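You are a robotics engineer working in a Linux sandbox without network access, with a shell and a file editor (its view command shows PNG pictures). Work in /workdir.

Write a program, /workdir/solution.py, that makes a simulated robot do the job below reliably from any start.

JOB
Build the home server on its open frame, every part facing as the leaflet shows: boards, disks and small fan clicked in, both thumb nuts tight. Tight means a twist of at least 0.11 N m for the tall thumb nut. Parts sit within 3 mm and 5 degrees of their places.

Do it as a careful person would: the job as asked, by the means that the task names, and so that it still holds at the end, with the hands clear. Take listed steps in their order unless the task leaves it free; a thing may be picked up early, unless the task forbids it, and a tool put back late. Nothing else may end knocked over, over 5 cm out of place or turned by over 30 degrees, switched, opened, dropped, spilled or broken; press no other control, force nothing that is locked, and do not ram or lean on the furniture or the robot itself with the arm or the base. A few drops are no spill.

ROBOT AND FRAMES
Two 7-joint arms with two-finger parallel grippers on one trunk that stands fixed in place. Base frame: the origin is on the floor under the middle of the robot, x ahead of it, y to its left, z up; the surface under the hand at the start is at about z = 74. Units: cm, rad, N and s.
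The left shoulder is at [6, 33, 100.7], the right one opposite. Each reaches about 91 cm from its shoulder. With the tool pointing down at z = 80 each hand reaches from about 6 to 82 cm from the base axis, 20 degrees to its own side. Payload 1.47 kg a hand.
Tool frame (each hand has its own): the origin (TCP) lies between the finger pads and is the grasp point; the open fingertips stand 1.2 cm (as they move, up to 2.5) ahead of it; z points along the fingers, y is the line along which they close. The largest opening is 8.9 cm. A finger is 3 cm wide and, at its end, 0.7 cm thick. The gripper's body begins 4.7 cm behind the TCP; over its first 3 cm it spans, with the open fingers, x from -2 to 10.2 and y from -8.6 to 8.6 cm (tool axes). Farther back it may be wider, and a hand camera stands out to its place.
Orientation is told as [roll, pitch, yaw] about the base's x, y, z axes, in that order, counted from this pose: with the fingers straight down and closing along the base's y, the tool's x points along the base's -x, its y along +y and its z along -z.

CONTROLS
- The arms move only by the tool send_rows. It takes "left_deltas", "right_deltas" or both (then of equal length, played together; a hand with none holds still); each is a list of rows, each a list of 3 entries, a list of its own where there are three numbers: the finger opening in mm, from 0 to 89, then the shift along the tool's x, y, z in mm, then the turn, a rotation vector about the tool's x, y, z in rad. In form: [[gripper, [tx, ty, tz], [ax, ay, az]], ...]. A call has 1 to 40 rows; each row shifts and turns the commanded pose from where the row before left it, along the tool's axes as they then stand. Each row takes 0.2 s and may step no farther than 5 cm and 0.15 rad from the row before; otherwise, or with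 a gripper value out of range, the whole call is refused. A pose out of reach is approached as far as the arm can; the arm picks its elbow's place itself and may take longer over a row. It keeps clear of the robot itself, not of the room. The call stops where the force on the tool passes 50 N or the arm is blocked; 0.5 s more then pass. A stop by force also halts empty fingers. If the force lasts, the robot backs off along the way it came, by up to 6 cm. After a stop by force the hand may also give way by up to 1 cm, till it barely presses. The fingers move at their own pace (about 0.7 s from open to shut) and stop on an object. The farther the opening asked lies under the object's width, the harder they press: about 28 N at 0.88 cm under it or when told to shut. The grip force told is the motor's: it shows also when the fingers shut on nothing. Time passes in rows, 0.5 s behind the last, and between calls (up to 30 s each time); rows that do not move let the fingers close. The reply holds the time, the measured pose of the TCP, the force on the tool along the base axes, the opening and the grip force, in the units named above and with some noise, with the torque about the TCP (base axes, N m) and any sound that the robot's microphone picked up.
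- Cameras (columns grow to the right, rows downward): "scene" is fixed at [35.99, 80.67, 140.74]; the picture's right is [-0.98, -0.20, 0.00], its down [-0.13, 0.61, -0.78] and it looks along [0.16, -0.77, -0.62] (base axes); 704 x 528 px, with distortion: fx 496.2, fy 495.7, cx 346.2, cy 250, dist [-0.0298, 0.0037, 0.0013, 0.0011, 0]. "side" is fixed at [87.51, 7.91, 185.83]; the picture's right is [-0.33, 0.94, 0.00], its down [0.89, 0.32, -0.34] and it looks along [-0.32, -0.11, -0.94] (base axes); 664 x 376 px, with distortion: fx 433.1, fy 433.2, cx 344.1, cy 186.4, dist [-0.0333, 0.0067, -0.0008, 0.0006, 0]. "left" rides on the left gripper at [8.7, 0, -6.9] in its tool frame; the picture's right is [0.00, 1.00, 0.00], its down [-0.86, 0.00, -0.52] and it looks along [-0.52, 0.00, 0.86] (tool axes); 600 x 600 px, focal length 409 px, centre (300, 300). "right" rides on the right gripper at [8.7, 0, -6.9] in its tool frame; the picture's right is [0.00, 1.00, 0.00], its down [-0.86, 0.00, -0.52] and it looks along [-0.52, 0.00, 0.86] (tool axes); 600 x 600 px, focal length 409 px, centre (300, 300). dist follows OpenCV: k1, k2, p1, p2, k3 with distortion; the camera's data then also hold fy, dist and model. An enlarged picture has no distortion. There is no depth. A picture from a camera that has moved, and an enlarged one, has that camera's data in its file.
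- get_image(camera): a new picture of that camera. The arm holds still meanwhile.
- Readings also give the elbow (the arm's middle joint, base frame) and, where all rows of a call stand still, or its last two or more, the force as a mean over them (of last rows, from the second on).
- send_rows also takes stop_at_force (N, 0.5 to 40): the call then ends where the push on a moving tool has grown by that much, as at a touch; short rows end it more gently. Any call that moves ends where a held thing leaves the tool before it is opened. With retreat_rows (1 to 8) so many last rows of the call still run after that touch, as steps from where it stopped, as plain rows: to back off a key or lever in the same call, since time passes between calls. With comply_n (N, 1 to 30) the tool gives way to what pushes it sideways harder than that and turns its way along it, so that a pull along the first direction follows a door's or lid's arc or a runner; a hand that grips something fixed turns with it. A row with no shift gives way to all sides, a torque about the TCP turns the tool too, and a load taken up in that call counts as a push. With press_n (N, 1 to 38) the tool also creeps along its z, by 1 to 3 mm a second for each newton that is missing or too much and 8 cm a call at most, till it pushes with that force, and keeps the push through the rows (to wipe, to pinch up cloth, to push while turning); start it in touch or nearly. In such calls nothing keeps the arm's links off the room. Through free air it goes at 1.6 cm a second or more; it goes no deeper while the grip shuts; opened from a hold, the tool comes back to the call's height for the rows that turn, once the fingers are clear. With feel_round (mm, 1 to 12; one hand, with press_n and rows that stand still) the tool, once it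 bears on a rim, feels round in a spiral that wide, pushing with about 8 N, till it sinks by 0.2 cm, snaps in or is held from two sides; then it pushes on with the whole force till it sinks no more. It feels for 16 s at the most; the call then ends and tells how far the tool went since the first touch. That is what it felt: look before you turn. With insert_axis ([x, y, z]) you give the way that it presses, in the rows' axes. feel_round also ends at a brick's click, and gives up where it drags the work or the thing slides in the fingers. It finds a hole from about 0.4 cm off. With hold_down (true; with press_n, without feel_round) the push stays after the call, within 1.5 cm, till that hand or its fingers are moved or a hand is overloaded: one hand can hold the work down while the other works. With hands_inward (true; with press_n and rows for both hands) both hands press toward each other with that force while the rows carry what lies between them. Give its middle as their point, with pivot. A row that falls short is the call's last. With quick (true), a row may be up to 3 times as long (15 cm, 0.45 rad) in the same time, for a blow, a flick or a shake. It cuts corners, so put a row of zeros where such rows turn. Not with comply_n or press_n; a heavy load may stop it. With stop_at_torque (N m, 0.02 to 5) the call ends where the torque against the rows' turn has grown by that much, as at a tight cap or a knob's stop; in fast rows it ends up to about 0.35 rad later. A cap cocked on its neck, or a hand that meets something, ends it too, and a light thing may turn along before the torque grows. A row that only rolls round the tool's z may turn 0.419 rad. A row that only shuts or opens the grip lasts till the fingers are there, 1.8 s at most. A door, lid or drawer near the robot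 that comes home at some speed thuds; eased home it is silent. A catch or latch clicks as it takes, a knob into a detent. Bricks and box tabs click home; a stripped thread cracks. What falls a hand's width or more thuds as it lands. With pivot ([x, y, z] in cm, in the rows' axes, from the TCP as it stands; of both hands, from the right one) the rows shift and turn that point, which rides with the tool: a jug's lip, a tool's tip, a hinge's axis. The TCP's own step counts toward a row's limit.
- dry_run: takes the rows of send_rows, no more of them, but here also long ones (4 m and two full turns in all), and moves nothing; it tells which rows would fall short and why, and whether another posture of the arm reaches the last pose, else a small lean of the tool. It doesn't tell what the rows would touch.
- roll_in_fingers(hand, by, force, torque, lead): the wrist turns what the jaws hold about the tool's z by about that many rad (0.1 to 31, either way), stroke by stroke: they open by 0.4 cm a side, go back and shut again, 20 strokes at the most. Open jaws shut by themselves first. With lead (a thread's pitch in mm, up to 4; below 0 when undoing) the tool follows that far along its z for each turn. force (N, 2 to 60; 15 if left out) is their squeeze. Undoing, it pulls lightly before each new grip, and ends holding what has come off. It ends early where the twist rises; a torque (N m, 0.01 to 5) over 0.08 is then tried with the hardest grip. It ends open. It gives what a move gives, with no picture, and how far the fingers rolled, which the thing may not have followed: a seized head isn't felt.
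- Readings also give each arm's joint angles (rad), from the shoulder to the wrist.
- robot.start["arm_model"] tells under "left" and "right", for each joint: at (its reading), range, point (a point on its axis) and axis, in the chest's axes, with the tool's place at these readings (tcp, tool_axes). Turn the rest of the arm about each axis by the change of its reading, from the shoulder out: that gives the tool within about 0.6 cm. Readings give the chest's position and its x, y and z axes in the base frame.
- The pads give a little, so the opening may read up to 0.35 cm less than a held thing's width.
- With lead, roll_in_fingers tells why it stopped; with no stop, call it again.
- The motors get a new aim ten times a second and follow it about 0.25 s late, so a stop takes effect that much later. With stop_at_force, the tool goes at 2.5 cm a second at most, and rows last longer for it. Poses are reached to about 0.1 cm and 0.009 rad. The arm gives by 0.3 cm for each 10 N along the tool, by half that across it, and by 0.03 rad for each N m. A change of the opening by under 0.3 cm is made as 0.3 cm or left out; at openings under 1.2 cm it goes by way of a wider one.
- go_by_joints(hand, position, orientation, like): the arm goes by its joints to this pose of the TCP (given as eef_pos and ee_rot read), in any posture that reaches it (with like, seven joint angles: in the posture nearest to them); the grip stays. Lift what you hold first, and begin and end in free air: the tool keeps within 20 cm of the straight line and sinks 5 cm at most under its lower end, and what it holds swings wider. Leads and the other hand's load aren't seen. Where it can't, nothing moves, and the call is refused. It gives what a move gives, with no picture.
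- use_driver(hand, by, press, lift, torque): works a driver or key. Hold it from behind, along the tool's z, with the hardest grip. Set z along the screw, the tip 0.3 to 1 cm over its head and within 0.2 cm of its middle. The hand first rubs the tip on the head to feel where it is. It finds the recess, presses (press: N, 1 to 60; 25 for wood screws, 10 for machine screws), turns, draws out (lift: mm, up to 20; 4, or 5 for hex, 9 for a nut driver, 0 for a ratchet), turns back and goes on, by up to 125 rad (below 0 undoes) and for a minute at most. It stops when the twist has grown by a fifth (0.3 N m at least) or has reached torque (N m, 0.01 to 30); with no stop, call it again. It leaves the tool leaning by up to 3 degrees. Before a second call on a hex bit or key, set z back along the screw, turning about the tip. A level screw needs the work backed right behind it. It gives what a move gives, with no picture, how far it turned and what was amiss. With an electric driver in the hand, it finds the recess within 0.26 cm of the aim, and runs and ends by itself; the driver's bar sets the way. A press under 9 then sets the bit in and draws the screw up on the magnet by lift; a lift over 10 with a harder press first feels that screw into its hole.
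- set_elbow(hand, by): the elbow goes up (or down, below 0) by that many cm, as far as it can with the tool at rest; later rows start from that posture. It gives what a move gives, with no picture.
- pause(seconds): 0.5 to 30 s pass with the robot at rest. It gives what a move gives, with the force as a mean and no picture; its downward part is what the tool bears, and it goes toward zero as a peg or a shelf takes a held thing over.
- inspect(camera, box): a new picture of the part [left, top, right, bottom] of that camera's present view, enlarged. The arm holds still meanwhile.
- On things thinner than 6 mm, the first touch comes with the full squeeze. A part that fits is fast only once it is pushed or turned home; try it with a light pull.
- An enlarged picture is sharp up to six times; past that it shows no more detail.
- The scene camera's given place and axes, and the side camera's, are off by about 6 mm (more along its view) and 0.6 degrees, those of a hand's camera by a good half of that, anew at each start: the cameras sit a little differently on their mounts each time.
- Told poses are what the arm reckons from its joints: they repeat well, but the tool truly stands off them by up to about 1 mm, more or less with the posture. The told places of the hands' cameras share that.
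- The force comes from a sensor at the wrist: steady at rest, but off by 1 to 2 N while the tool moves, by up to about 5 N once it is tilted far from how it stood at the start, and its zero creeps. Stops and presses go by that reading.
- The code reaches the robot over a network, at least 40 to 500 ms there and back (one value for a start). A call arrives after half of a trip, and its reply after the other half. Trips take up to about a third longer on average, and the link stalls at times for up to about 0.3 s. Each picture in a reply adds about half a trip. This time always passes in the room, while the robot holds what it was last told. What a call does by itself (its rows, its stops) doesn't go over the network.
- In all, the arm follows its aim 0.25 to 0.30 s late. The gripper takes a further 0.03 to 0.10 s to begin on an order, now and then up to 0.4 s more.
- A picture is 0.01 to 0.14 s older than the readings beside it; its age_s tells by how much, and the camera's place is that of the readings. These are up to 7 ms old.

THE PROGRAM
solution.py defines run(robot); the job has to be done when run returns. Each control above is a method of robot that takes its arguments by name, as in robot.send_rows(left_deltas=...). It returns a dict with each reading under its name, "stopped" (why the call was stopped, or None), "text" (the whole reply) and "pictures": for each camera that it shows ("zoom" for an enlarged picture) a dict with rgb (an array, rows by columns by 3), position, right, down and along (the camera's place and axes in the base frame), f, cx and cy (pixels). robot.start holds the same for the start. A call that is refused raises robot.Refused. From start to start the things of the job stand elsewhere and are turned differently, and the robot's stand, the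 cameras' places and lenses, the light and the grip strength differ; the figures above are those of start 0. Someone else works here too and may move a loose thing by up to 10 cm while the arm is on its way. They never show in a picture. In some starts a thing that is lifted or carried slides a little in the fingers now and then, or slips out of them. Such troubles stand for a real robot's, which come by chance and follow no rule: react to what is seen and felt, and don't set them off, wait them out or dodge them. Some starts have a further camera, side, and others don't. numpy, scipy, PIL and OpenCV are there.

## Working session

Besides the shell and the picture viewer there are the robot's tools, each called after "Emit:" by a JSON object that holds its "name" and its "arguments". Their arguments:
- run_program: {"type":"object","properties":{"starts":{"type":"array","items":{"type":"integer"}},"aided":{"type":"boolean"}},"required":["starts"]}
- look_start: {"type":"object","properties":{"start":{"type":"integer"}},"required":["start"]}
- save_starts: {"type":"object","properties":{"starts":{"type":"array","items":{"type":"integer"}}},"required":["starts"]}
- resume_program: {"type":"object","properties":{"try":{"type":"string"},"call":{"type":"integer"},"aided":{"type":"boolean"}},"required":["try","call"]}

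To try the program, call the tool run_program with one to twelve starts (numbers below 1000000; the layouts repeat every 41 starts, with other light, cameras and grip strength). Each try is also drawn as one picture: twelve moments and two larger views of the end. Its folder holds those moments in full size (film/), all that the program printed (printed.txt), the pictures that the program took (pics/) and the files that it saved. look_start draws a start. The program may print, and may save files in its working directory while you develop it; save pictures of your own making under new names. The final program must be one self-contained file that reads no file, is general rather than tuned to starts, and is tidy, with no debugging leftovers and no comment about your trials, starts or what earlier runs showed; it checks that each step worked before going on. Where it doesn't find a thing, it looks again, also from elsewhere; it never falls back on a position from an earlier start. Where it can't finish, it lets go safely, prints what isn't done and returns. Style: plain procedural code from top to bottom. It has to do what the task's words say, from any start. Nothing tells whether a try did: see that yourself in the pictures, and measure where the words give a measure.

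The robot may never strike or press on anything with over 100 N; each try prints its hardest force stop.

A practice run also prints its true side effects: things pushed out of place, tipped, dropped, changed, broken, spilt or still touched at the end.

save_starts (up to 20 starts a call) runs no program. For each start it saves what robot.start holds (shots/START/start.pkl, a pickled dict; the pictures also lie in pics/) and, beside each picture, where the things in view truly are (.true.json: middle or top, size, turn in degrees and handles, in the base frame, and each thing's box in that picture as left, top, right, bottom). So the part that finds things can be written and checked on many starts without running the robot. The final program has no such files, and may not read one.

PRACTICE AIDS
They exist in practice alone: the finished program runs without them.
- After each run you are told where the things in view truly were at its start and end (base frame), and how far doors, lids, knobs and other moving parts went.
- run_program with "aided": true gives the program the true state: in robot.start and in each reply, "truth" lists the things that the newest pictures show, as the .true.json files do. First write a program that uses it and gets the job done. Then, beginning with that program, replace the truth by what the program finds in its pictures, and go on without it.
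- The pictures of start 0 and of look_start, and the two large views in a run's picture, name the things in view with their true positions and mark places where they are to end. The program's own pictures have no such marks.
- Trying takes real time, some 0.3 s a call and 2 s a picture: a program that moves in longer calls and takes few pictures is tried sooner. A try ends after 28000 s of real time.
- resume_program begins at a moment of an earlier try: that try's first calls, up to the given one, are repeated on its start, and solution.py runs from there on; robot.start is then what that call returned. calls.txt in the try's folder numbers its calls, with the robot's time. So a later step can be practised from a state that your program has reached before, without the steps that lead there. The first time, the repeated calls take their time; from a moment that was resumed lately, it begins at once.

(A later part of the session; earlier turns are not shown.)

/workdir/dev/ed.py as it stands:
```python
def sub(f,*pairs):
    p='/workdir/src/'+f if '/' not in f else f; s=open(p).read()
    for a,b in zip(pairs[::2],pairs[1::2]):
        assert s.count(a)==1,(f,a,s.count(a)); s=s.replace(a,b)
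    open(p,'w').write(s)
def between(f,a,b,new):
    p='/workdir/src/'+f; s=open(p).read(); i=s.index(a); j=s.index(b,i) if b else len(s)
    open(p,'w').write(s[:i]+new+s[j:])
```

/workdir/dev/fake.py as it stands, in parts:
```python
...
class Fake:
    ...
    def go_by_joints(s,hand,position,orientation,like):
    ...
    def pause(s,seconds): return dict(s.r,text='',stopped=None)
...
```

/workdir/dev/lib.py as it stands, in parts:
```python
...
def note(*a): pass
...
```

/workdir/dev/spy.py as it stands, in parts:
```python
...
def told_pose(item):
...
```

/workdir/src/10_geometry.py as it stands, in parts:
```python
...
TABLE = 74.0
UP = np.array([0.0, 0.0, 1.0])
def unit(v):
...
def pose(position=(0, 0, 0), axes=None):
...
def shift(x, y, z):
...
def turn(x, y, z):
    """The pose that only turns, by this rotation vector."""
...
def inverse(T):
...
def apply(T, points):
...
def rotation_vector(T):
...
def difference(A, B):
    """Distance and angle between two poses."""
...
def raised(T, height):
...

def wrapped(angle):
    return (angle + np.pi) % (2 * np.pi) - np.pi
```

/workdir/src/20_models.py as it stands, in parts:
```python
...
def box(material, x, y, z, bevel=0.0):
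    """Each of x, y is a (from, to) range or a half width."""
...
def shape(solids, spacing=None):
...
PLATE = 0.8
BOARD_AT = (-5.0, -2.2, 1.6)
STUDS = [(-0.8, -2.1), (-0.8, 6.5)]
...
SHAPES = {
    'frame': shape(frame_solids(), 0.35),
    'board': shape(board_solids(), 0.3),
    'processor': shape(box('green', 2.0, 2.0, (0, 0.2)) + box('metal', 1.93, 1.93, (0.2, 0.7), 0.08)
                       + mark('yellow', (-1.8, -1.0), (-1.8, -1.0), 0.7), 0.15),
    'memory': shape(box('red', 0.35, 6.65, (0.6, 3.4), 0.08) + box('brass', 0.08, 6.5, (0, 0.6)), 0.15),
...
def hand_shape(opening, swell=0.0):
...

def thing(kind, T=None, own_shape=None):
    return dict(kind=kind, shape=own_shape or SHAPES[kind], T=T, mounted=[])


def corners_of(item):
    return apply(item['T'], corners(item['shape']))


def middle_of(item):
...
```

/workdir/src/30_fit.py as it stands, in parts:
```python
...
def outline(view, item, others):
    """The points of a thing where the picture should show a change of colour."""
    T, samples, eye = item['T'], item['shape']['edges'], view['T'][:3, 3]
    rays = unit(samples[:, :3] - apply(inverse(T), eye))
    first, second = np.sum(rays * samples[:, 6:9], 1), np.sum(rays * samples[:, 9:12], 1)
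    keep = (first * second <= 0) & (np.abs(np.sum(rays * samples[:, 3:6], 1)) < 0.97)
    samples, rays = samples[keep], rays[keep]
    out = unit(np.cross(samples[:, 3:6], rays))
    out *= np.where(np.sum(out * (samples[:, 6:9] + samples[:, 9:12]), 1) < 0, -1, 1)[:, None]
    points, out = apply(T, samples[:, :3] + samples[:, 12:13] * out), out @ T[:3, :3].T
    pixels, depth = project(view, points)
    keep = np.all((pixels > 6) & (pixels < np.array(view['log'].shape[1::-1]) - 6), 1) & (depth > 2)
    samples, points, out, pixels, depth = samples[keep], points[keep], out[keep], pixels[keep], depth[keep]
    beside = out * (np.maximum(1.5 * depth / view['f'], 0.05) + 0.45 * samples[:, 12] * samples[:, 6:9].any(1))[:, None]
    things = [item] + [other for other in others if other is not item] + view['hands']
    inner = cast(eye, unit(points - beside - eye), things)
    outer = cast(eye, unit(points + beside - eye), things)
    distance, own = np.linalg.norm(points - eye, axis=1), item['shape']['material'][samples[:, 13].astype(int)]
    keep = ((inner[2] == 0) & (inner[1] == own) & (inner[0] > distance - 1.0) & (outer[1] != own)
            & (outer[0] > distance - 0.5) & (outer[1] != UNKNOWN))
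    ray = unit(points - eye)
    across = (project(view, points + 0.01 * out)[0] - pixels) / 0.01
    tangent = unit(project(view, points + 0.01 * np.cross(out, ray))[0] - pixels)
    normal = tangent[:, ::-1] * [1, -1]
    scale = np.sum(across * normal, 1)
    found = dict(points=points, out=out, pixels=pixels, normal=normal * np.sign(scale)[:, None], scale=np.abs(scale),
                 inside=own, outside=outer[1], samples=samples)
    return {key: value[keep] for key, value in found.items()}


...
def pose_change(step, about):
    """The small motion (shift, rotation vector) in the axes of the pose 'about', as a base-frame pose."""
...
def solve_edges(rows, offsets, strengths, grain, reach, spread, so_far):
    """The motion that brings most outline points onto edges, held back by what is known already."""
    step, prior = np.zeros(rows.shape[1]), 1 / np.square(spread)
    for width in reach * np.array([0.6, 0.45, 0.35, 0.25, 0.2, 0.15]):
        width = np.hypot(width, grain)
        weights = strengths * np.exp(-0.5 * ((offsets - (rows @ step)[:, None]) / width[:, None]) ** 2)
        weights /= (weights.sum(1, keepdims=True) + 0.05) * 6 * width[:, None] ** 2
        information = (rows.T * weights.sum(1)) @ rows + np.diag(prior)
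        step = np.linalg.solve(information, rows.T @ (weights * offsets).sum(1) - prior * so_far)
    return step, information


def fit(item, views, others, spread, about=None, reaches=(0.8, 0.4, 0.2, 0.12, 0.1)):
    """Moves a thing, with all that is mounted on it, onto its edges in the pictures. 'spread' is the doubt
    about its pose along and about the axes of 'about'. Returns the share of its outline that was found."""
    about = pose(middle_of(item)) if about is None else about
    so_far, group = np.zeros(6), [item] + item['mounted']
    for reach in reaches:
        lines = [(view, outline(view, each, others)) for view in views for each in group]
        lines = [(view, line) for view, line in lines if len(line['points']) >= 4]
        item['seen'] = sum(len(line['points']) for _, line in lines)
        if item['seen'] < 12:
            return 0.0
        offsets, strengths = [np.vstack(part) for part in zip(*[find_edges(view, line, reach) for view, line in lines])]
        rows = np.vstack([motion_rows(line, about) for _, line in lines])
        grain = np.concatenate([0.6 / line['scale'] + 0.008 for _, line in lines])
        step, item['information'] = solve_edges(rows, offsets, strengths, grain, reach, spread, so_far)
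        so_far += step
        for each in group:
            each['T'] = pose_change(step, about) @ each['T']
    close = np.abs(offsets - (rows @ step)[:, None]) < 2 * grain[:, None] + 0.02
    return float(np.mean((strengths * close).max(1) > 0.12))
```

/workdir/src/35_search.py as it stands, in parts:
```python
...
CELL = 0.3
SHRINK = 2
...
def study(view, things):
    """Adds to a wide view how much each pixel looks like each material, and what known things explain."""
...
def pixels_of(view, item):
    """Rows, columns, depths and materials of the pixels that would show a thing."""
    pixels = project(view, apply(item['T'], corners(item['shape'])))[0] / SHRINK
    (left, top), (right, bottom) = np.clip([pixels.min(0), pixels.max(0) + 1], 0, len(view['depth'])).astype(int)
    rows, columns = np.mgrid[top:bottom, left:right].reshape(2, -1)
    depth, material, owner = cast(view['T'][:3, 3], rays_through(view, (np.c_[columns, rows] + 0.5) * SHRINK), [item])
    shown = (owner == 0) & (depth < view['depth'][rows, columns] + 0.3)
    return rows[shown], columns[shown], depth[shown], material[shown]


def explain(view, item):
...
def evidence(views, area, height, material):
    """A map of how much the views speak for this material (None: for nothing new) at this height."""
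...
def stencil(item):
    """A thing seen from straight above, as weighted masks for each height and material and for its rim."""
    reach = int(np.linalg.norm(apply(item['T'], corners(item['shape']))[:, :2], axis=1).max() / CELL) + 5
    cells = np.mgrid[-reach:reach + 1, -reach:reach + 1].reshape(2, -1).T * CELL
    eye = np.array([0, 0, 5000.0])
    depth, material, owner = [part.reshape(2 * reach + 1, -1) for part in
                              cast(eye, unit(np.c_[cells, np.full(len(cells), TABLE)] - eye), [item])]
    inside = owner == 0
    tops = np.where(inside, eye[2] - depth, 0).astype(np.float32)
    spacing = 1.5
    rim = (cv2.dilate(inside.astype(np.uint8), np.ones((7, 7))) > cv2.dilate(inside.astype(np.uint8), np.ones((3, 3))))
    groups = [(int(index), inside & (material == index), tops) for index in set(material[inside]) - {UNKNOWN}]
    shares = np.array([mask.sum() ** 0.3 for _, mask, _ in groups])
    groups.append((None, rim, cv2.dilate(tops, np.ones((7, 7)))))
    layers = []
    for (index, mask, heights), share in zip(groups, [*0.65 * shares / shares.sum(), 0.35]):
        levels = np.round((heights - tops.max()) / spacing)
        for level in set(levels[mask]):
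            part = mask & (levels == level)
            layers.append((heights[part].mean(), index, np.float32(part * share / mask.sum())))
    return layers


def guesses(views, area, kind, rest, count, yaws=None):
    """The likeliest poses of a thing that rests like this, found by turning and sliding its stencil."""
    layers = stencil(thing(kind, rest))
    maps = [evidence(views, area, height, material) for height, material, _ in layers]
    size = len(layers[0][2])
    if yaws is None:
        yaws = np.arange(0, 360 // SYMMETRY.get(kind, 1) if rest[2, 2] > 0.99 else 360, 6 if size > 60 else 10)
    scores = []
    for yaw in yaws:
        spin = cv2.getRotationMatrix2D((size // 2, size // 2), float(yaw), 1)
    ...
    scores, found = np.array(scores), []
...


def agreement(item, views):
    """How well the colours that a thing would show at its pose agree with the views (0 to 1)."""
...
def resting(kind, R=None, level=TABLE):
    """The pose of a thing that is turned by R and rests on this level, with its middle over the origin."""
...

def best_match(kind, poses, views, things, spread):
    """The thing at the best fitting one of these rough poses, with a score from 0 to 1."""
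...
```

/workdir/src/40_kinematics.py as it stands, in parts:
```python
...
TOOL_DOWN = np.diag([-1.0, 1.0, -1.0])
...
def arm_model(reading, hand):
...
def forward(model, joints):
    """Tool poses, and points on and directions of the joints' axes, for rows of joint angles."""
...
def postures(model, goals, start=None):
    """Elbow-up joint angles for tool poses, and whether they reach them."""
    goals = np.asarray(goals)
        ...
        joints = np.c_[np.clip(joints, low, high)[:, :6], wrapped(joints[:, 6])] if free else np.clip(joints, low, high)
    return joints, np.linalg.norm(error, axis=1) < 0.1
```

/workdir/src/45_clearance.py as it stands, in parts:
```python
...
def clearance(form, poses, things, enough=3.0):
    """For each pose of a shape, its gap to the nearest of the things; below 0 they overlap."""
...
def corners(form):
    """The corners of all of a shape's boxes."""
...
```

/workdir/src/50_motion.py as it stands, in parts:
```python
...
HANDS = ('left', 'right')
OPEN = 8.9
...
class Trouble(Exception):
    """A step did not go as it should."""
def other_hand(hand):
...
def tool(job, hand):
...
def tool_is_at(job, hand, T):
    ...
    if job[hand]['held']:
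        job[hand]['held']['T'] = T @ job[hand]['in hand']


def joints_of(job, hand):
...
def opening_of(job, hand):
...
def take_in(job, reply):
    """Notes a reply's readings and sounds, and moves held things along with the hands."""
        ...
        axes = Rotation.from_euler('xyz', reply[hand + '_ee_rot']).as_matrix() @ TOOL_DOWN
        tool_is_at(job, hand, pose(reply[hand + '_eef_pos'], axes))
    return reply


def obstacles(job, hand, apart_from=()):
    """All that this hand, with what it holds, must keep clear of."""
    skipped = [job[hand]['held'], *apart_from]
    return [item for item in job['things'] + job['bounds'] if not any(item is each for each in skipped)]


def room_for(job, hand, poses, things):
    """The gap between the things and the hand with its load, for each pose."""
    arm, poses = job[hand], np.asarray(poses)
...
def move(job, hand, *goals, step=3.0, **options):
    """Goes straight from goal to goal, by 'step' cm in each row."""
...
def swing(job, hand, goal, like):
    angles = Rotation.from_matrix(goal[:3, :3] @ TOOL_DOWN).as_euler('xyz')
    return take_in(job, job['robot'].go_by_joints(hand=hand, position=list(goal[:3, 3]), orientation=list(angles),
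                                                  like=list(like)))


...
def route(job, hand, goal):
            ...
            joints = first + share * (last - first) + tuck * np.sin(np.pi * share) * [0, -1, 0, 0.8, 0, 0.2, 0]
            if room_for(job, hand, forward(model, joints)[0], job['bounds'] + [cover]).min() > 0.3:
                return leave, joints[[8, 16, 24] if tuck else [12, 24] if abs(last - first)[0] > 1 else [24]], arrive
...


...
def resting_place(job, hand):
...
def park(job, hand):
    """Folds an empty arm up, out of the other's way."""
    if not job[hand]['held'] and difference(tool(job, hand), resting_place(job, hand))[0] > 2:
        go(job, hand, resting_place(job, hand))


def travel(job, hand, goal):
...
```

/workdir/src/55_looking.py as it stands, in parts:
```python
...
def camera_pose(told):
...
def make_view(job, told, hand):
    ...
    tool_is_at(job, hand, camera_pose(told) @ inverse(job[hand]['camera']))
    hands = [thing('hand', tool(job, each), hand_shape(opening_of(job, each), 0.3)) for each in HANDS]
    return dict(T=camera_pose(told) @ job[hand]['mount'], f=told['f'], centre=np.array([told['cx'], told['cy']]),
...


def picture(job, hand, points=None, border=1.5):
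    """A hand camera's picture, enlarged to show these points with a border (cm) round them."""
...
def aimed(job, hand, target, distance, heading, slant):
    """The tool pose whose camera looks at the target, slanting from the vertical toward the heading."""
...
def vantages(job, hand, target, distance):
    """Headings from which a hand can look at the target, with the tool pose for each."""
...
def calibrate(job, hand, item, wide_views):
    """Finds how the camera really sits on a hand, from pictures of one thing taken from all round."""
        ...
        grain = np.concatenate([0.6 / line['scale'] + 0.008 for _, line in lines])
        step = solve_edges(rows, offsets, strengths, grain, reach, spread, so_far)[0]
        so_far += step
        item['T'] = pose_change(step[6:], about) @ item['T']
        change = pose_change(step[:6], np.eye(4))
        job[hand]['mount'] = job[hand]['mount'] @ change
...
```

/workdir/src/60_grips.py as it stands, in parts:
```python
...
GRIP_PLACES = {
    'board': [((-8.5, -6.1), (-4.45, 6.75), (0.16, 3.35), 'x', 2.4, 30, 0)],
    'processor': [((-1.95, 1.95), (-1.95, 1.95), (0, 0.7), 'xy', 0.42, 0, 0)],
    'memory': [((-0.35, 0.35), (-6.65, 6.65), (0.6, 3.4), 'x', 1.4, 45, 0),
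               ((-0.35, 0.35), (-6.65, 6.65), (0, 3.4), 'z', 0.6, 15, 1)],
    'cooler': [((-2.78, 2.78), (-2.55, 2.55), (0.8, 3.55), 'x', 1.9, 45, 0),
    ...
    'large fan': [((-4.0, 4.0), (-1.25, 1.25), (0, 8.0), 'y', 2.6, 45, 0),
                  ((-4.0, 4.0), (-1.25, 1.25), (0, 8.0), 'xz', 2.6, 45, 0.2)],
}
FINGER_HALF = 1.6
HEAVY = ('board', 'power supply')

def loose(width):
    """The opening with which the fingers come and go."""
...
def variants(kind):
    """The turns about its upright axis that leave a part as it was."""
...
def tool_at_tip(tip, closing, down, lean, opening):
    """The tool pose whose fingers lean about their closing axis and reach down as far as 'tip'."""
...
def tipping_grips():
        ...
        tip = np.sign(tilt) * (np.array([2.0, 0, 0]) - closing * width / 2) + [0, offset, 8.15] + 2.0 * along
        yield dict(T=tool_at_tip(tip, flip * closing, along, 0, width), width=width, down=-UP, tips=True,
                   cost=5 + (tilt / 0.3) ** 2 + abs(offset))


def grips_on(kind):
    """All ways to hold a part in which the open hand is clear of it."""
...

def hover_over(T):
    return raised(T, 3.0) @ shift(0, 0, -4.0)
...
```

```bash
cd /workdir/dev && cp -r ../src /tmp/src_before && cat > e1.py <<'EOF'
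from ed import *
# ---- geometry / things
sub('10_geometry.py','''def wrapped(angle):''','''def backed(T, distance):
    """Tool poses drawn back upward, square to the line along which the fingers close."""
    closing, T = T[..., :3, 1], T.copy()
    T[..., :3, 3] += distance * unit(UP - closing[..., 2:] * closing)
    return T


def wrapped(angle):''')
between('20_models.py','def thing(','def corners_of','''def thing(kind, T=np.eye(4), own_shape=None):
    return dict(kind=kind, shape=own_shape or SHAPES[kind], T=T, mounted=[], uneven=kind in ('board', 'card'))


def group_of(item):
    return [item] + item['mounted']


def put_at(item, T):
    """Notes a new pose for a thing and for all that is mounted on it."""
    change = T @ inverse(item['T'])
    for each in item['mounted']:
        each['T'] = change @ each['T']
    item['T'] = T


def copy_at(item, T):
    twin = dict(item, mounted=[dict(each) for each in item['mounted']])
    put_at(twin, T)
    return twin


def among(item, things):
    return any(item is each for each in things)


def without(things, *some):
    return [each for each in things if not among(each, some)]


''')
sub('30_fit.py',"things = [item] + [other for other in others if other is not item] + view['hands']","things = [item] + without(others, item) + view['hands']",
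 "so_far, group = np.zeros(6), [item] + item['mounted']","so_far, group = np.zeros(6), group_of(item)\n    others = without(others, *group) + group",
 '''        step, item['information'] = solve_edges(rows, offsets, strengths, grain, reach, spread, so_far)
        so_far += step
        for each in group:
            each['T'] = pose_change(step, about) @ each['T']
''','''        step = solve_edges(rows, offsets, strengths, grain, reach, spread, so_far)
        so_far += step
        put_at(item, pose_change(step, about) @ item['T'])
''',"    return step, information\n","    return step\n")
sub('55_looking.py',"reach, spread, so_far)[0]","reach, spread, so_far)")
# ---- search with groups
sub('35_search.py',"(np.c_[columns, rows] + 0.5) * SHRINK), [item])\n    shown = (owner == 0) &","(np.c_[columns, rows] + 0.5) * SHRINK),\n                                  group_of(item))\n    shown = (owner >= 0) &",
 "- eye), [item])]\n    inside = owner == 0","- eye), group_of(item))]\n    inside = owner >= 0",
 "def guesses(views, area, kind, rest, count, yaws=None):","def guesses(views, area, item, rest, count, yaws=None):",
 "stencil(thing(kind, rest))","stencil(copy_at(item, rest))",
 "SYMMETRY.get(kind, 1) if rest[2, 2] > 0.99","SYMMETRY.get(item['kind'], 1) if rest[2, 2] > 0.99")
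between('35_search.py','def best_match',None,'''def best_match(item, poses, views, things, spread):
    """The score (0 to 1) and the pose of the best fit of a thing, beginning from each of these rough poses."""
    found = [(0.0, item['T'])]
    for T in poses:
        twin = copy_at(item, T)
        share = fit(twin, views, things, spread, reaches=(1.6, 1.0, 0.6, 0.4) if spread[2] > 0.3 else (0.8, 0.5, 0.35))
        found.append((np.sqrt(share * agreement(twin, views)), twin['T']))
    return max(found, key=lambda each: each[0])
''')
# ---- kinematics: comfortable postures
sub('40_kinematics.py','''    return joints, np.linalg.norm(error, axis=1) < 0.1
''','''    return joints, (np.linalg.norm(error, axis=1) < 0.1) & (joints[:, 3] < 2.75) & (joints[:, 5] > -0.1)


def strain(joints):
    """A cost for postures with the elbow nearly straight or folded, or the wrist near its limits."""
    over = np.maximum([1.1 - joints[:, 3], joints[:, 3] - 2.3, 0.5 - joints[:, 5], np.abs(joints[:, 6]) - 2.7], 0)
    return np.where(joints[:, 3] > 0.5, [2, 6, 4, 4] @ over ** 2, np.inf)
''',"and whether they reach them.","and whether they reach them without folding up.")
# ---- motion
sub('50_motion.py',"job[hand]['held']['T'] = T @ job[hand]['in hand']","put_at(job[hand]['held'], T @ job[hand]['in hand'])",
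 '''        tool_is_at(job, hand, pose(reply[hand + '_eef_pos'], axes))
    return reply
''','''        tool_is_at(job, hand, pose(reply[hand + '_eef_pos'], axes))
    for hand in HANDS:
        arm = job[hand]
        if arm['held'] and (opening_of(job, hand) < (arm['width'] + arm['asked']) / 2 or 'left the tool' in str(reply['stopped'])):
            kind, arm['held'] = arm['held']['kind'], None
            raise Trouble('the %s slipped out of the fingers' % kind)
    return reply


def hand_as_thing(job, hand, swell=0.0):
    return thing('hand', tool(job, hand), hand_shape(opening_of(job, hand), swell))
''','''def obstacles(job, hand, apart_from=()):
    """All that this hand, with what it holds, must keep clear of."""
    skipped = [job[hand]['held'], *apart_from]
    return [item for item in job['things'] + job['bounds'] if not any(item is each for each in skipped)]
''','''def obstacles(job, hand):
    """All that this hand, with what it holds, must keep clear of."""
    return without(job['things'], job[hand]['held']) + job['bounds'] + [hand_as_thing(job, other_hand(hand))]
''','''    angles = Rotation.from_matrix(goal[:3, :3] @ TOOL_DOWN).as_euler('xyz')
    return take_in(job, job['robot'].go_by_joints(hand=hand, position=list(goal[:3, 3]), orientation=list(angles),
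                                                  like=list(like)))
''','''    """Goes by the joints into this posture or, where the robot refuses that, by rows along the same way."""
    angles = Rotation.from_matrix(goal[:3, :3] @ TOOL_DOWN).as_euler('xyz')
    try:
        return take_in(job, job['robot'].go_by_joints(hand=hand, position=list(goal[:3, 3]), orientation=list(angles),
                                                      like=list(like)))
    except job['robot'].Refused:
        return move(job, hand, *forward(job[hand]['model'], np.linspace(joints_of(job, hand), like, 8)[1:-1])[0], goal)
''',"forward(model, joints)[0], job['bounds'] + [cover]).min() > 0.3:","forward(model, joints)[0], obstacles(job, hand) + [cover]).min() > 0.3:",
"    if not job[hand]['held'] and difference(","    if not job[hand]['held'] and difference(")
sub('55_looking.py',"hands = [thing('hand', tool(job, each), hand_shape(opening_of(job, each), 0.3)) for each in HANDS]","hands = [hand_as_thing(job, each, 0.3) for each in HANDS]")
# ---- grips
sub('60_grips.py','''                  ((-4.0, 4.0), (-1.25, 1.25), (0, 8.0), 'xz', 2.6, 45, 0.2)],
''','''                  ((-4.0, 4.0), (-1.25, 1.25), (0, 8.0), 'xz', 2.6, 45, 0.2)],
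    'frame': [((x, x + 1.1), (7.7, 10.9), (PLATE, 3.4), 'xy', 1.8, 45, 0) for x in (-14.35, -6.75, -4.35, 3.25)]
    + [((11.4, 16.2), (y, y + 1.5), (PLATE, 2.4), 'x', 1.2, 45, 0) for y in (-10.4, 3.9)],
''','''        yield dict(T=tool_at_tip(tip, flip * closing, along, 0, width), width=width, down=-UP, tips=True,
                   cost=5 + (tilt / 0.3) ** 2 + abs(offset))
''','''        tipped = dict(T=tool_at_tip(np.array([0, offset, 6.15]), [flip, 0, 0], -UP, 0, 4.0), width=4.0)
        yield dict(T=tool_at_tip(tip, flip * closing, along, 0, width), width=width, down=-UP, then=tipped,
                   cost=5 + (tilt / 0.3) ** 2 + abs(offset))
''')
between('60_grips.py','def hover_over',None,'''def as_held(grip):
    return grip.get('then', grip)


def hover_over(T):
    return backed(T, 3.0) @ shift(0, 0, -4.0)


def pose_costs(job, hand, poses, widths, things):
    """What it costs a hand to come down to each pose and leave it again; infinite where it cannot."""
    model, wrists = job[hand]['model'], apply_all(poses, [0, 0, -25])
    costs = np.where(wrists[:, 2] > TABLE + 13, (np.arccos(np.clip(-poses[:, 2, 2], -1, 1)) / 0.9) ** 2, np.inf)
    costs[np.linalg.norm(wrists - model['points'][0], axis=1) > 80] = np.inf
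    for path in (poses, raised(poses, 8.0), hover_over(poses)):
        alive = np.flatnonzero(np.isfinite(costs))
        if len(alive):
            joints, reached = postures(model, path[alive])
            costs[alive] += np.where(reached, strain(joints), np.inf)
    for width in set(widths):
        for path, opening, heed in [(poses, width, 0.5), (poses, loose(width), 1), (backed(poses, 1.5), loose(width), 0.5),
                                    (backed(poses, 3.0), loose(width), 0.5), (hover_over(poses), loose(width), 0.5)]:
            alive, form = np.flatnonzero(np.isfinite(costs) & (widths == width)), hand_shape(opening)
            gaps = clearance(form, path[alive], things + job['bounds'][1:], 0.8)
            clear = (gaps > 0.02) & (clearance(form, path[alive], job['bounds'][:1], 0.8) > 0.02)
            costs[alive] += np.where(clear, heed * 2 * (0.8 - gaps) ** 2, np.inf)
    return costs
''')
sub('60_grips.py',"apply_all(poses, [0, 0, -25])","poses[:, :3, 3] - 25 * poses[:, :3, 2]")
EOF
python3 e1.py && cat > ../src/65_planning.py <<'EOF'


# ---------------------------------------------------------------- planning a part's way

REGRIP = 3.0
ON_FACE, ON_BACK, UPRIGHT = turn(np.pi / 2, 0, 0), turn(-np.pi / 2, 0, 0), np.eye(4)
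ON_LEFT, ON_RIGHT, UPSIDE_DOWN = turn(0, -np.pi / 2, 0), turn(0, np.pi / 2, 0), turn(np.pi, 0, 0)
ALL_SIDES = [UPRIGHT, ON_FACE, ON_BACK, ON_LEFT, ON_RIGHT, UPSIDE_DOWN]

# How a part stands on the table so that the next grip can take it to its seat, and how else it may rest.
STANDS = {'card': [ON_LEFT], 'memory': [], 'disk': []}
RESTS = {'card': [ON_FACE, ON_BACK], 'memory': [ON_LEFT, ON_RIGHT], 'disk': [ON_LEFT, ON_RIGHT], 'board': [UPRIGHT],
         'nut': [UPRIGHT, ON_FACE, UPSIDE_DOWN], 'processor': [UPRIGHT, UPSIDE_DOWN], 'small fan': [UPRIGHT, UPSIDE_DOWN]}

# A way is a cost and its legs. A leg is a hand, its grip and the pose to which it brings the part.
NO_WAY = (np.inf, [])


def cheapest(*ways):
    return min([NO_WAY, *ways], key=lambda way: way[0])


def cost_table(job, hand, item, poses, grips, slope=0.3):
    """The cost of holding a part with each grip (columns) at each of its poses (rows).
    'slope' is how far from level the fingers may close."""
    if not len(poses) or not grips:
        return np.full((len(poses), len(grips)), np.inf)
    tools = np.asarray(poses)[:, None] @ np.array([grip['T'] for grip in grips])
    usable = np.abs(tools[..., 2, 1]) < slope
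    widths = np.broadcast_to([grip['width'] for grip in grips], usable.shape)
    costs = np.full(usable.shape, np.inf)
    costs[usable] = pose_costs(job, hand, tools[usable], widths[usable], without(job['things'], item))
    return costs


def shortlist(grips, costs, each=2):
    """The cheapest few usable grips for each direction of the hand, with their costs."""
    chosen, counts = [], {}
    for index in np.argsort(costs)[:np.isfinite(costs).sum()]:
        key = tuple(np.round(grips[index]['T'][:3, 1:3].ravel(), 1) + 0)
        counts[key] = counts.get(key, 0) + 1
        if counts[key] <= each:
            chosen.append(index)
    return [grips[index] for index in chosen], costs[chosen]


def fit_for_seat(item, grip):
    """A nut has to be held along its axis to be turned."""
    return item['kind'] != 'nut' or grip['T'][2, 2] < -0.998


def ways_to_take(job, item):
    """For each hand, the grips that come down on a part as it lies, and their costs."""
    grips = [grip for grip in job['grips'][item['kind']] if (item['T'][:3, :3] @ grip['down'])[2] < -0.6]
    return {hand: (grips, cost_table(job, hand, item, [item['T']], grips, 0.75)[0] + [grip['cost'] for grip in grips])
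            for hand in HANDS}


def ways_to_seat(job, item, goals):
    """For each hand, the grips with which it can fit a part in, and their costs at each goal."""
    grips = [grip for grip in job['grips'][item['kind']] if fit_for_seat(item, grip) and as_held(grip) is grip]
    return {hand: (grips, cost_table(job, hand, item, goals, grips) + [grip['cost'] for grip in grips]) for hand in HANDS}


def spots(job, item, rests):
    """Poses on the bare table, within easy reach, in which a part can be put down in one of these ways."""
    (rows, columns), others = table_area(job), without(job['things'], item)
    room = cv2.distanceTransform(np.uint8(job['bare']), cv2.DIST_L2, 5) * CELL
    places = np.stack(np.meshgrid(rows, columns, [0], indexing='ij'), 3)[::8, ::8].reshape(-1, 3)
    free = np.minimum(room[::8, ::8].ravel(), clearance(shape(box('unknown', 0.1, 0.1, (TABLE + 0.1, TABLE + 9))),
                                                        [pose(place) for place in places], others, 9))
    reach = np.array([np.linalg.norm((places - job[hand]['model']['points'][0])[:, :2], axis=1) for hand in HANDS])
    merit, found = np.where(free > 3, free, -99) - 0.3 * np.maximum(np.abs(reach - 55) - 8, 0).sum(0), []
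    for _ in range(9):
        place = places[merit.argmax()]
        merit[np.linalg.norm(places - place, axis=1) < 9] = -999
        for rest, yaw in itertools.product(rests, range(0, 360, 30)):
            T = pose(place) @ turn(0, 0, np.radians(yaw)) @ resting(item['kind'], rest)
            cells = (apply(T, corners(item['shape']))[:, :2] - [rows[0], columns[0]]) / CELL
            if room[tuple(np.clip(cells, 0, np.array(room.shape) - 1).astype(int).T)].min() > 1.0:
                found.append(T)
    gaps = clearance(item['shape'], found, others)
    return [T for T, gap in zip(found, gaps) if gap > 1.5]


def carries(job, item, takes, poses, onward=0.0):
    """The cheapest way for one hand to bring a part to one of the poses, with the cost of going on from there."""
    ways, onward = [], np.broadcast_to(onward, len(poses))
    poses, onward = [T for T, cost in zip(poses, onward) if np.isfinite(cost)], onward[np.isfinite(onward)]
    for hand, (grips, costs) in takes.items():
        table = cost_table(job, hand, item, poses, [as_held(grip) for grip in grips]) + costs + onward[:, None]
        ways += [(cost, [(hand, grip, T)]) for T, row in zip(poses, table) for grip, cost in zip(grips, row)]
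    return cheapest(*ways)


def onward_costs(job, item, stands, seatings):
    """For each pose on the table, the least cost of carrying the part on to its seat."""
    least = np.full(len(stands), np.inf)
    for hand, (grips, table) in seatings.items():
        grips, costs = shortlist(grips, table.min(0), 1)
        least = np.minimum(least, (cost_table(job, hand, item, stands, grips[:12]) + costs[:12]).min(1, initial=np.inf))
    return least


def meeting(job, item, giver, giving, taking):
    """The cost and the pose in mid-air at which two hands best hold a part with these grips."""
    inward = [0, -1, 0] if giver == 'left' else [0, 1, 0]
    facing = pose(axes=Rotation.align_vectors([inward], [giving['T'][:3, 2] - taking['T'][:3, 2]])[0].as_matrix())
    poses = [shift(job['table'][0] + ahead, y, TABLE + 17) @ turn(0, roll, 0) @ facing @ shift(*-item['shape']['middle'])
             for ahead in (9, 17) for y in (-10, 0, 10) for roll in np.radians(range(0, 360, 20))]
    costs = (cost_table(job, giver, item, poses, [giving], 2) + cost_table(job, other_hand(giver), item, poses, [taking], 2))[:, 0]
    return costs.min(), poses[costs.argmin()]


def hand_overs(job, item, takes, seatings, goals):
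    """The cheapest way in which one hand picks a part up and the other takes it from there to its seat."""
    ways = []
    for giver in HANDS:
        taker, pairs = other_hand(giver), []
        grips, table = seatings[taker]
        for index in np.flatnonzero(np.isfinite(table.min(0))):
            taking, (givings, costs) = grips[index], shortlist(*takes[giver], 12)
            there = [thing('hand', taking['T'] @ shift(0, 0, -back), hand_shape(loose(taking['width']))) for back in (0, 3, 7)]
            for giving, cost in zip(givings, costs):
                if as_held(giving) is giving and giving['T'][:3, 2] @ taking['T'][:3, 2] < 0.3:
                    pairs.append((cost + table[:, index].min(), giving, taking, there, goals[table[:, index].argmin()]))
        clear = []
        for cost, giving, taking, there, goal in sorted(pairs, key=lambda pair: pair[0])[:1500]:
            gap = clearance(hand_shape(loose(giving['width'])), [giving['T'], giving['T'] @ shift(0, 0, -3)], there, 2.0).min()
            if gap > 0.3:
                clear.append((cost + 2 * (2.0 - gap), giving, taking, goal))
        for cost, giving, taking, goal in sorted(clear, key=lambda pair: pair[0])[:10]:
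            extra, T = meeting(job, item, giver, giving, taking)
            ways.append((cost + extra, [(giver, giving, T), (taker, taking, goal)]))
    return cheapest(*ways)


def plan(job, item, goals, regrip):
    """The legs of the best next carry of a part toward one of the goals: straight there, to a stand on the table
    (at the cost 'regrip'), from hand to hand, or to any place within the reach of both hands."""
    takes, kind = ways_to_take(job, item), item['kind']
    way = carries(job, item, {hand: shortlist(grips, np.where([fit_for_seat(item, grip) for grip in grips], costs, np.inf), 8)
                              for hand, (grips, costs) in takes.items()}, goals)
    few = {hand: shortlist(*each) for hand, each in takes.items()}
    if way[0] > regrip + 0.5:
        stands, seatings = spots(job, item, STANDS.get(kind, [UPRIGHT])), ways_to_seat(job, item, goals)
        way = cheapest(way, carries(job, item, few, stands, regrip + onward_costs(job, item, stands, seatings)))
        if not way[1] and (item['T'][2, 2] > -0.7 or kind != 'nut') and (kind != 'card' or regrip > REGRIP):
            way = hand_overs(job, item, takes, seatings, goals)
    if not way[1]:
        stands = spots(job, item, RESTS.get(kind, ALL_SIDES))
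        way = carries(job, item, few, stands, [6 * (1 - T[2, 2]) for T in stands])
    note('plan', kind, round(way[0], 1), *[(h, g['T'][:3, 2], g['T'][:3, 3], round(float(g['width']), 1), T[:3, 3]) for h, g, T in way[1]]) #D
    if not way[1]:
        raise Trouble('there is no way to take hold of the %s' % kind)
    return way[1]
EOF
cat > ../src/70_seats.py <<'EOF'


# ---------------------------------------------------------------- the leaflet's steps

def on_board(x, y, z):
    return tuple(np.add(BOARD_AT, (x, y, z)))


# Each step: the part, its places on the frame, how far it slides in, the height over its place from which on
# it must be caught on a rim, and where to press it till it clicks.
STEPS = [('board', [BOARD_AT], 0.7, 0.45, (1.7, -1.4, 0.16)),
         ('processor', [on_board(-0.8, 2.2, 0.62)], 0.3, 0.14, None),
         ('memory', [on_board(4.7, 1.2, 0.26), on_board(7.1, 1.2, 0.26)], 0.6, 0.42, (0, 0, 3.4)),
         ('cooler', [on_board(-0.8, 2.2, 1.16)], 1.4, 0.45, None),
         ('nut', [on_board(*stud, 1.94) for stud in STUDS], 1.2, 0.75, None),
         ('small fan', [on_board(-0.8, 2.2, 4.36)], 0.4, 0.5, (0, 0, 1.4)),
         ('card', [on_board(-1.5, -6.6, 0.26)], 0.6, 0.4, (0, 0, 5.6)),
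         ('disk', [(6.0, -2.5, PLATE), (8.8, -2.5, PLATE)], 2.2, 0.5, (0, 0, 7.0)),
         ('power supply', [(13.8, -2.5, PLATE)], 1.6, 0.3, None),
         ('large fan', [(-10.0, 9.3, PLATE), (0.0, 9.3, PLATE)], 2.6, 0.3, None)]


def leaflet_steps():
    return [dict(kind=kind, seat=shift(*place), slide=slide, rim=rim, point=point)
            for kind, places, slide, rim, point in STEPS for place in places]


def goals_of(job, step):
    """The poses in which a part sits rightly in its seat."""
    return [job['frame']['T'] @ step['seat'] @ spin for spin in variants(step['kind'])]


def is_seated(job, item, step, slack=0.27):
    """Whether a part's pose is that of its seat."""
    goals = goals_of(job, step)
    angle = np.arccos(min(item['T'][2, 2], 1)) if item['kind'] == 'nut' else min(difference(item['T'], T)[1] for T in goals)
    return np.linalg.norm(middle_of(item) - apply(goals[0], item['shape']['middle'])) < slack and angle < slack / 4
EOF
cat > ../src/80_survey.py <<'EOF'


# ---------------------------------------------------------------- taking stock

# Each hand's views of its half of the table: target (x, y), heading, slant (degrees) and distance.
SURVEY = [((64, 10), 180, 10, 48), ((80, 36), 170, 2, 47), ((58, 50), 130, 22, 48), ((56, 50), 40, 32, 54),
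          ((58, 10), 0, 28, 52)]
LEVEL, UNEVEN = [1, 1, 1e-4, 1e-5, 1e-5, 0.15], [1.5, 1.5, 0.5, 0.1, 0.1, 0.15]
FOUND = 0.38

# The loose things in the order in which they are searched for, and how each is laid out: turn and height of its foot.
STOCK = ['board', 'holder', 'memory', 'memory', 'disk', 'disk', 'power supply', 'large fan', 'large fan', 'cooler',
         'small fan', 'card', 'processor', 'nut', 'nut']
LAID_OUT = {'board': [(UPRIGHT, 0.7)], 'memory': [(UPRIGHT, 0.6)], 'disk': [(UPRIGHT, 0.6)], 'processor': [(UPRIGHT, 1.0)],
            'card': [(ON_FACE, -0.2), (ON_BACK, -0.2), (UPRIGHT, 0.6)], 'nut': [(ON_FACE, 0), (UPRIGHT, 0)]}
HOLDER_SLOTS = {'memory': (-8.4, -4.2, 4.2, 8.4), 'disk': (-8.4, -4.2, 4.2, 8.4), 'card': (0,)}


def set_bounds(job, front, right, left):
    """The table, and the walls that may stand close to its ends."""
    job['table'] = (front, right, left)
    solids = [box('unknown', (front, 200), (right, left), (0, TABLE)),
              box('unknown', (-50, 200), (right - 50, right - 9), (0, 250)),
              box('unknown', (-50, 200), (left + 9, left + 50), (0, 250))]
    job['bounds'] = [thing('room', own_shape=shape(each)) for each in solids]


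def begin(robot):
    job = dict(robot=robot, now={}, things=[], clicks=0, grips={kind: grips_on(kind) for kind in GRIP_PLACES},
               frame=thing('frame'), loose=[thing(kind) for kind in STOCK])
    for hand in HANDS:
        job[hand] = dict(model=arm_model(robot.start, hand), held=None, asked=OPEN, mount=np.eye(4))
    take_in(job, robot.start)
    for hand in HANDS:
        told = robot.start['pictures'][hand]
        job[hand].update(camera=inverse(tool(job, hand)) @ camera_pose(told),
                         lens=dict(f=told['f'], centre=np.array([told['cx'], told['cy']])))
    set_bounds(job, 25, -55, 65)
    return job


def survey_views(job, aside=0.0):
    """Pictures of the whole table from high up, with the headings turned aside by this angle."""
    views = []
    for hand, side in zip(HANDS, (1, -1)):
        for (x, y), heading, slant, distance in SURVEY:
            T = aimed(job, hand, np.array([x, side * y, TABLE]), distance, side * np.radians(heading) + aside, np.radians(slant))
            if postures(job[hand]['model'], [T])[1][0] and room_for(job, hand, [T], job['bounds'])[0] > 1.5:
                travel(job, hand, T)
                views.append(picture(job, hand))
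    return views


def views_round(job, hand, target, distance):
    """Pictures of one place from about four sides."""
    toward = (job[hand]['model']['points'][0] - target) * [1, 1, 0]
    places = vantages(job, hand, target + unit(toward) * max(np.linalg.norm(toward) - 56, 0), distance)
    views = []
    for T in sorted(places.values(), key=lambda T: postures(job[hand]['model'], [T])[0][0, 6])[1::max(len(places) // 4, 1)]:
        travel(job, hand, T)
        take_in(job, job['robot'].pause(seconds=0.5))
        views.append(picture(job, hand))
    return views


def nearer_hand(job, point):
    return min(HANDS, key=lambda hand: np.linalg.norm(job[hand]['model']['points'][0] - point))


def table_area(job):
    front, right, left = job['table']
    return np.arange(front - 6, front + 66, CELL), np.arange(right - 3, left + 3, CELL)


def find_table(job, views):
    area = np.arange(10, 115, CELL), np.arange(-90, 100, CELL)
    bare = evidence(views, area, TABLE, 0) > 0.4
    rows, columns = np.flatnonzero(bare.sum(1) > 60), np.flatnonzero(bare.sum(0) > 40)
    if not len(rows) or not len(columns):
        raise Trouble('the table is not to be seen')
    set_bounds(job, area[0][rows[0]], *area[1][columns[[0, -1]]])


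def find_leaflet(job, views):
    """The leaflet's stand is in the arms' way, so it joins the bounds."""
    (rows, columns), foot, spread = table_area(job), thing('leaflet foot'), [2, 2, 0.4, 0.02, 0.02, 0.15]
    rough = guesses(views, (rows[90:], columns[60:-60]), foot, resting('leaflet foot', turn(-0.53, 0, 0), TABLE + 0.5),
                    3, np.arange(-126, -50, 4))
    leaflet = thing('leaflet', best_match(foot, [T for _, T in rough], views, job['things'], spread)[1])
    if fit(leaflet, views, job['things'], spread, reaches=(2.0, 1.2, 0.7)) > 0.5:
        job['bounds'].append(leaflet)
        job['things'].append(leaflet)


def rough_poses(job, item, views, fallen):
    """Where a thing seems to be: as it is laid out or, if it may have fallen, on any side and on top of other things."""
    kind = item['kind']
    rests = LAID_OUT.get(kind, [(UPRIGHT, 0)])
    if fallen:
        rests = rests + list(itertools.product(RESTS.get(kind, ALL_SIDES), (0, 1.3, 3.0, 5.5)))
    rough = sum((guesses(views, table_area(job), item, resting(kind, R, TABLE + foot), 3) for R, foot in rests), [])
    rough = [T for _, T in sorted(rough, key=lambda guess: -guess[0])[:min(3 + len(rests), 16)]]
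    return rough + [holder['T'] @ shift(x, 0, 0.6) @ turn(0, 0, np.pi / 2 * way * (kind == 'card'))
                    for holder in job['things'] if holder['kind'] == 'holder'
                    for x in HOLDER_SLOTS.get(kind, ()) for way in ((1, -1) if kind == 'card' else (1,))]


def locate(job, item, views, poses, uneven):
    """Adds a thing to the known ones if the views show it near one of these poses."""
    score, T = best_match(item, poses, views, job['things'], UNEVEN if uneven else LEVEL)
    note('found' if score > FOUND else 'MISSED', item['kind'], round(score, 2), len(poses), told_pose(copy_at(item, T))) #D
    if score > FOUND:
        put_at(item, T)
        item['uneven'] = uneven
        job['things'] += group_of(item)
        for view in views:
            explain(view, item)


def find_things(job, views, items, suspect=None):
    """Finds these things anew: where they were, else anywhere on the table, else wherever they may have fallen."""
    known = [item for item in without(items, suspect) if among(item, job['things'])]
    job['things'] = without(job['things'], *sum(map(group_of, items), []))
    for view in views:
        study(view, job['things'])
    job['bare'] = evidence(views, table_area(job), TABLE, 0) > 0.3
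    for item in known:
        locate(job, item, views, [item['T']], item['uneven'])
    for item in without(items, suspect, *job['things']):
        locate(job, item, views, rough_poses(job, item, views, False), item['uneven'])
    if suspect:
        locate(job, suspect, views, [suspect['T']] + rough_poses(job, suspect, views, True), True)
    if not among(job['frame'], job['things']):
        raise Trouble('the frame is not to be seen')


def look_again(job, suspect=None, aside=0.0):
    """Surveys the table anew, and looks closely round the place where a suspect part was last."""
    views = survey_views(job, aside)
    if suspect and suspect['T'][2, 3] > TABLE - 10:
        place = np.r_[middle_of(suspect)[:2], TABLE + 2]
        job['things'] = without(job['things'], suspect)
        views += views_round(job, nearer_hand(job, place), place, 30)
    keep_views(job, views, suspect) #D
    find_things(job, views, [job['frame']] + job['loose'], suspect)


def take_stock(job):
    """Finds the table, the frame and all parts, and calibrates the hand cameras on the frame."""
    for hand in HANDS:
        move(job, hand, pose(resting_place(job, hand)[:3, 3] + [8, 0, 0], tool(job, hand)[:3, :3]), step=4.5)
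    views, frame = survey_views(job), job['frame']
    for view in views:
        study(view, [])
    find_table(job, views)
    find_things(job, views, [frame])
    find_leaflet(job, views)
    for hand in HANDS[::-1]:
        own = [view for view in views if view['hand'] == hand]
        calibrate(job, hand, frame, own + views_round(job, hand, middle_of(frame), 24))
        note('mount', hand, job[hand]['mount'][:3, 3], rotation_vector(job[hand]['mount']) * 1000, told_pose(frame)) #D
    keep_views(job, views, None) #D
    find_things(job, views, job['loose'])
EOF
python3 - <<'EOF'
import sys; sys.path.insert(0,'/workdir/dev')
from ed import *
between('55_looking.py','def settle',"    about, so_far",'''def calibrate(job, hand, item, views):
    """Finds how the camera really sits on a hand, from its pictures of one thing taken from all round."""
''')
EOF
```

```text
(no output)
```

```bash
cd /workdir && ls -la src && sed -n '/^def calibrate/,$p' src/55_looking.py && sed -n '/^def best_match/,$p' src/35_search.py && tail -5 src/80_survey.py
```

```text
total 112
drwxr-xr-x 2 agent agent  4096 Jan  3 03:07 .
drwxr-xr-x 9 agent agent  4096 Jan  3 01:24 ..
-rw-r--r-- 1 agent agent  1653 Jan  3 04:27 10_geometry.py
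-rw-r--r-- 1 agent agent 10508 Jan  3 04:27 20_models.py
-rw-r--r-- 1 agent agent  9040 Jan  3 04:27 30_fit.py
-rw-r--r-- 1 agent agent  7417 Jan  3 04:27 35_search.py
-rw-r--r-- 1 agent agent  3576 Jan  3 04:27 40_kinematics.py
-rw-r--r-- 1 agent agent  1756 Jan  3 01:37 45_clearance.py
-rw-r--r-- 1 agent agent  7326 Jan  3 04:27 50_motion.py
-rw-r--r-- 1 agent agent  3834 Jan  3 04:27 55_looking.py
-rw-r--r-- 1 agent agent  6887 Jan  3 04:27 60_grips.py
-rw-r--r-- 1 agent agent  9076 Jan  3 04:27 65_planning.py
-rw-r--r-- 1 agent agent  1828 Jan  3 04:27 70_seats.py
-rw-r--r-- 1 agent agent  8213 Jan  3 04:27 80_survey.py
-rw-r--r-- 1 agent agent 10791 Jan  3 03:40 85_handling.py
def calibrate(job, hand, item, views):
    """Finds how the camera really sits on a hand, from its pictures of one thing taken from all round."""
    about, so_far = pose(middle_of(item)), np.zeros(12)
    spread = [0.35] * 3 + [0.007] * 3 + [1.5, 1.5, 1e-4, 1e-5, 1e-5, 0.1]
    for reach in (1.6, 1.2, 0.9, 0.6, 0.4, 0.3, 0.2, 0.2):
        lines = [(view, outline(view, item, job['things'])) for view in views]
        lines = [(view, line) for view, line in lines if len(line['points']) >= 4]
        offsets, strengths = [np.vstack(part) for part in zip(*[find_edges(view, line, reach) for view, line in lines])]
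        rows = np.vstack([np.hstack([-motion_rows(line, view['T']), motion_rows(line, about)]) for view, line in lines])
        grain = np.concatenate([0.6 / line['scale'] + 0.008 for _, line in lines])
        step = solve_edges(rows, offsets, strengths, grain, reach, spread, so_far)
        so_far += step
        item['T'] = pose_change(step[6:], about) @ item['T']
        change = pose_change(step[:6], np.eye(4))
        job[hand]['mount'] = job[hand]['mount'] @ change
        for view in views:
            view['T'] = view['T'] @ change
def best_match(item, poses, views, things, spread):
    """The score (0 to 1) and the pose of the best fit of a thing, beginning from each of these rough poses."""
    found = [(0.0, item['T'])]
    for T in poses:
        twin = copy_at(item, T)
        share = fit(twin, views, things, spread, reaches=(1.6, 1.0, 0.6, 0.4) if spread[2] > 0.3 else (0.8, 0.5, 0.35))
        found.append((np.sqrt(share * agreement(twin, views)), twin['T']))
    return max(found, key=lambda each: each[0])
        own = [view for view in views if view['hand'] == hand]
        calibrate(job, hand, frame, own + views_round(job, hand, middle_of(frame), 24))
        note('mount', hand, job[hand]['mount'][:3, 3], rotation_vector(job[hand]['mount']) * 1000, told_pose(frame)) #D
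    keep_views(job, views, None) #D
    find_things(job, views, job['loose'])
```

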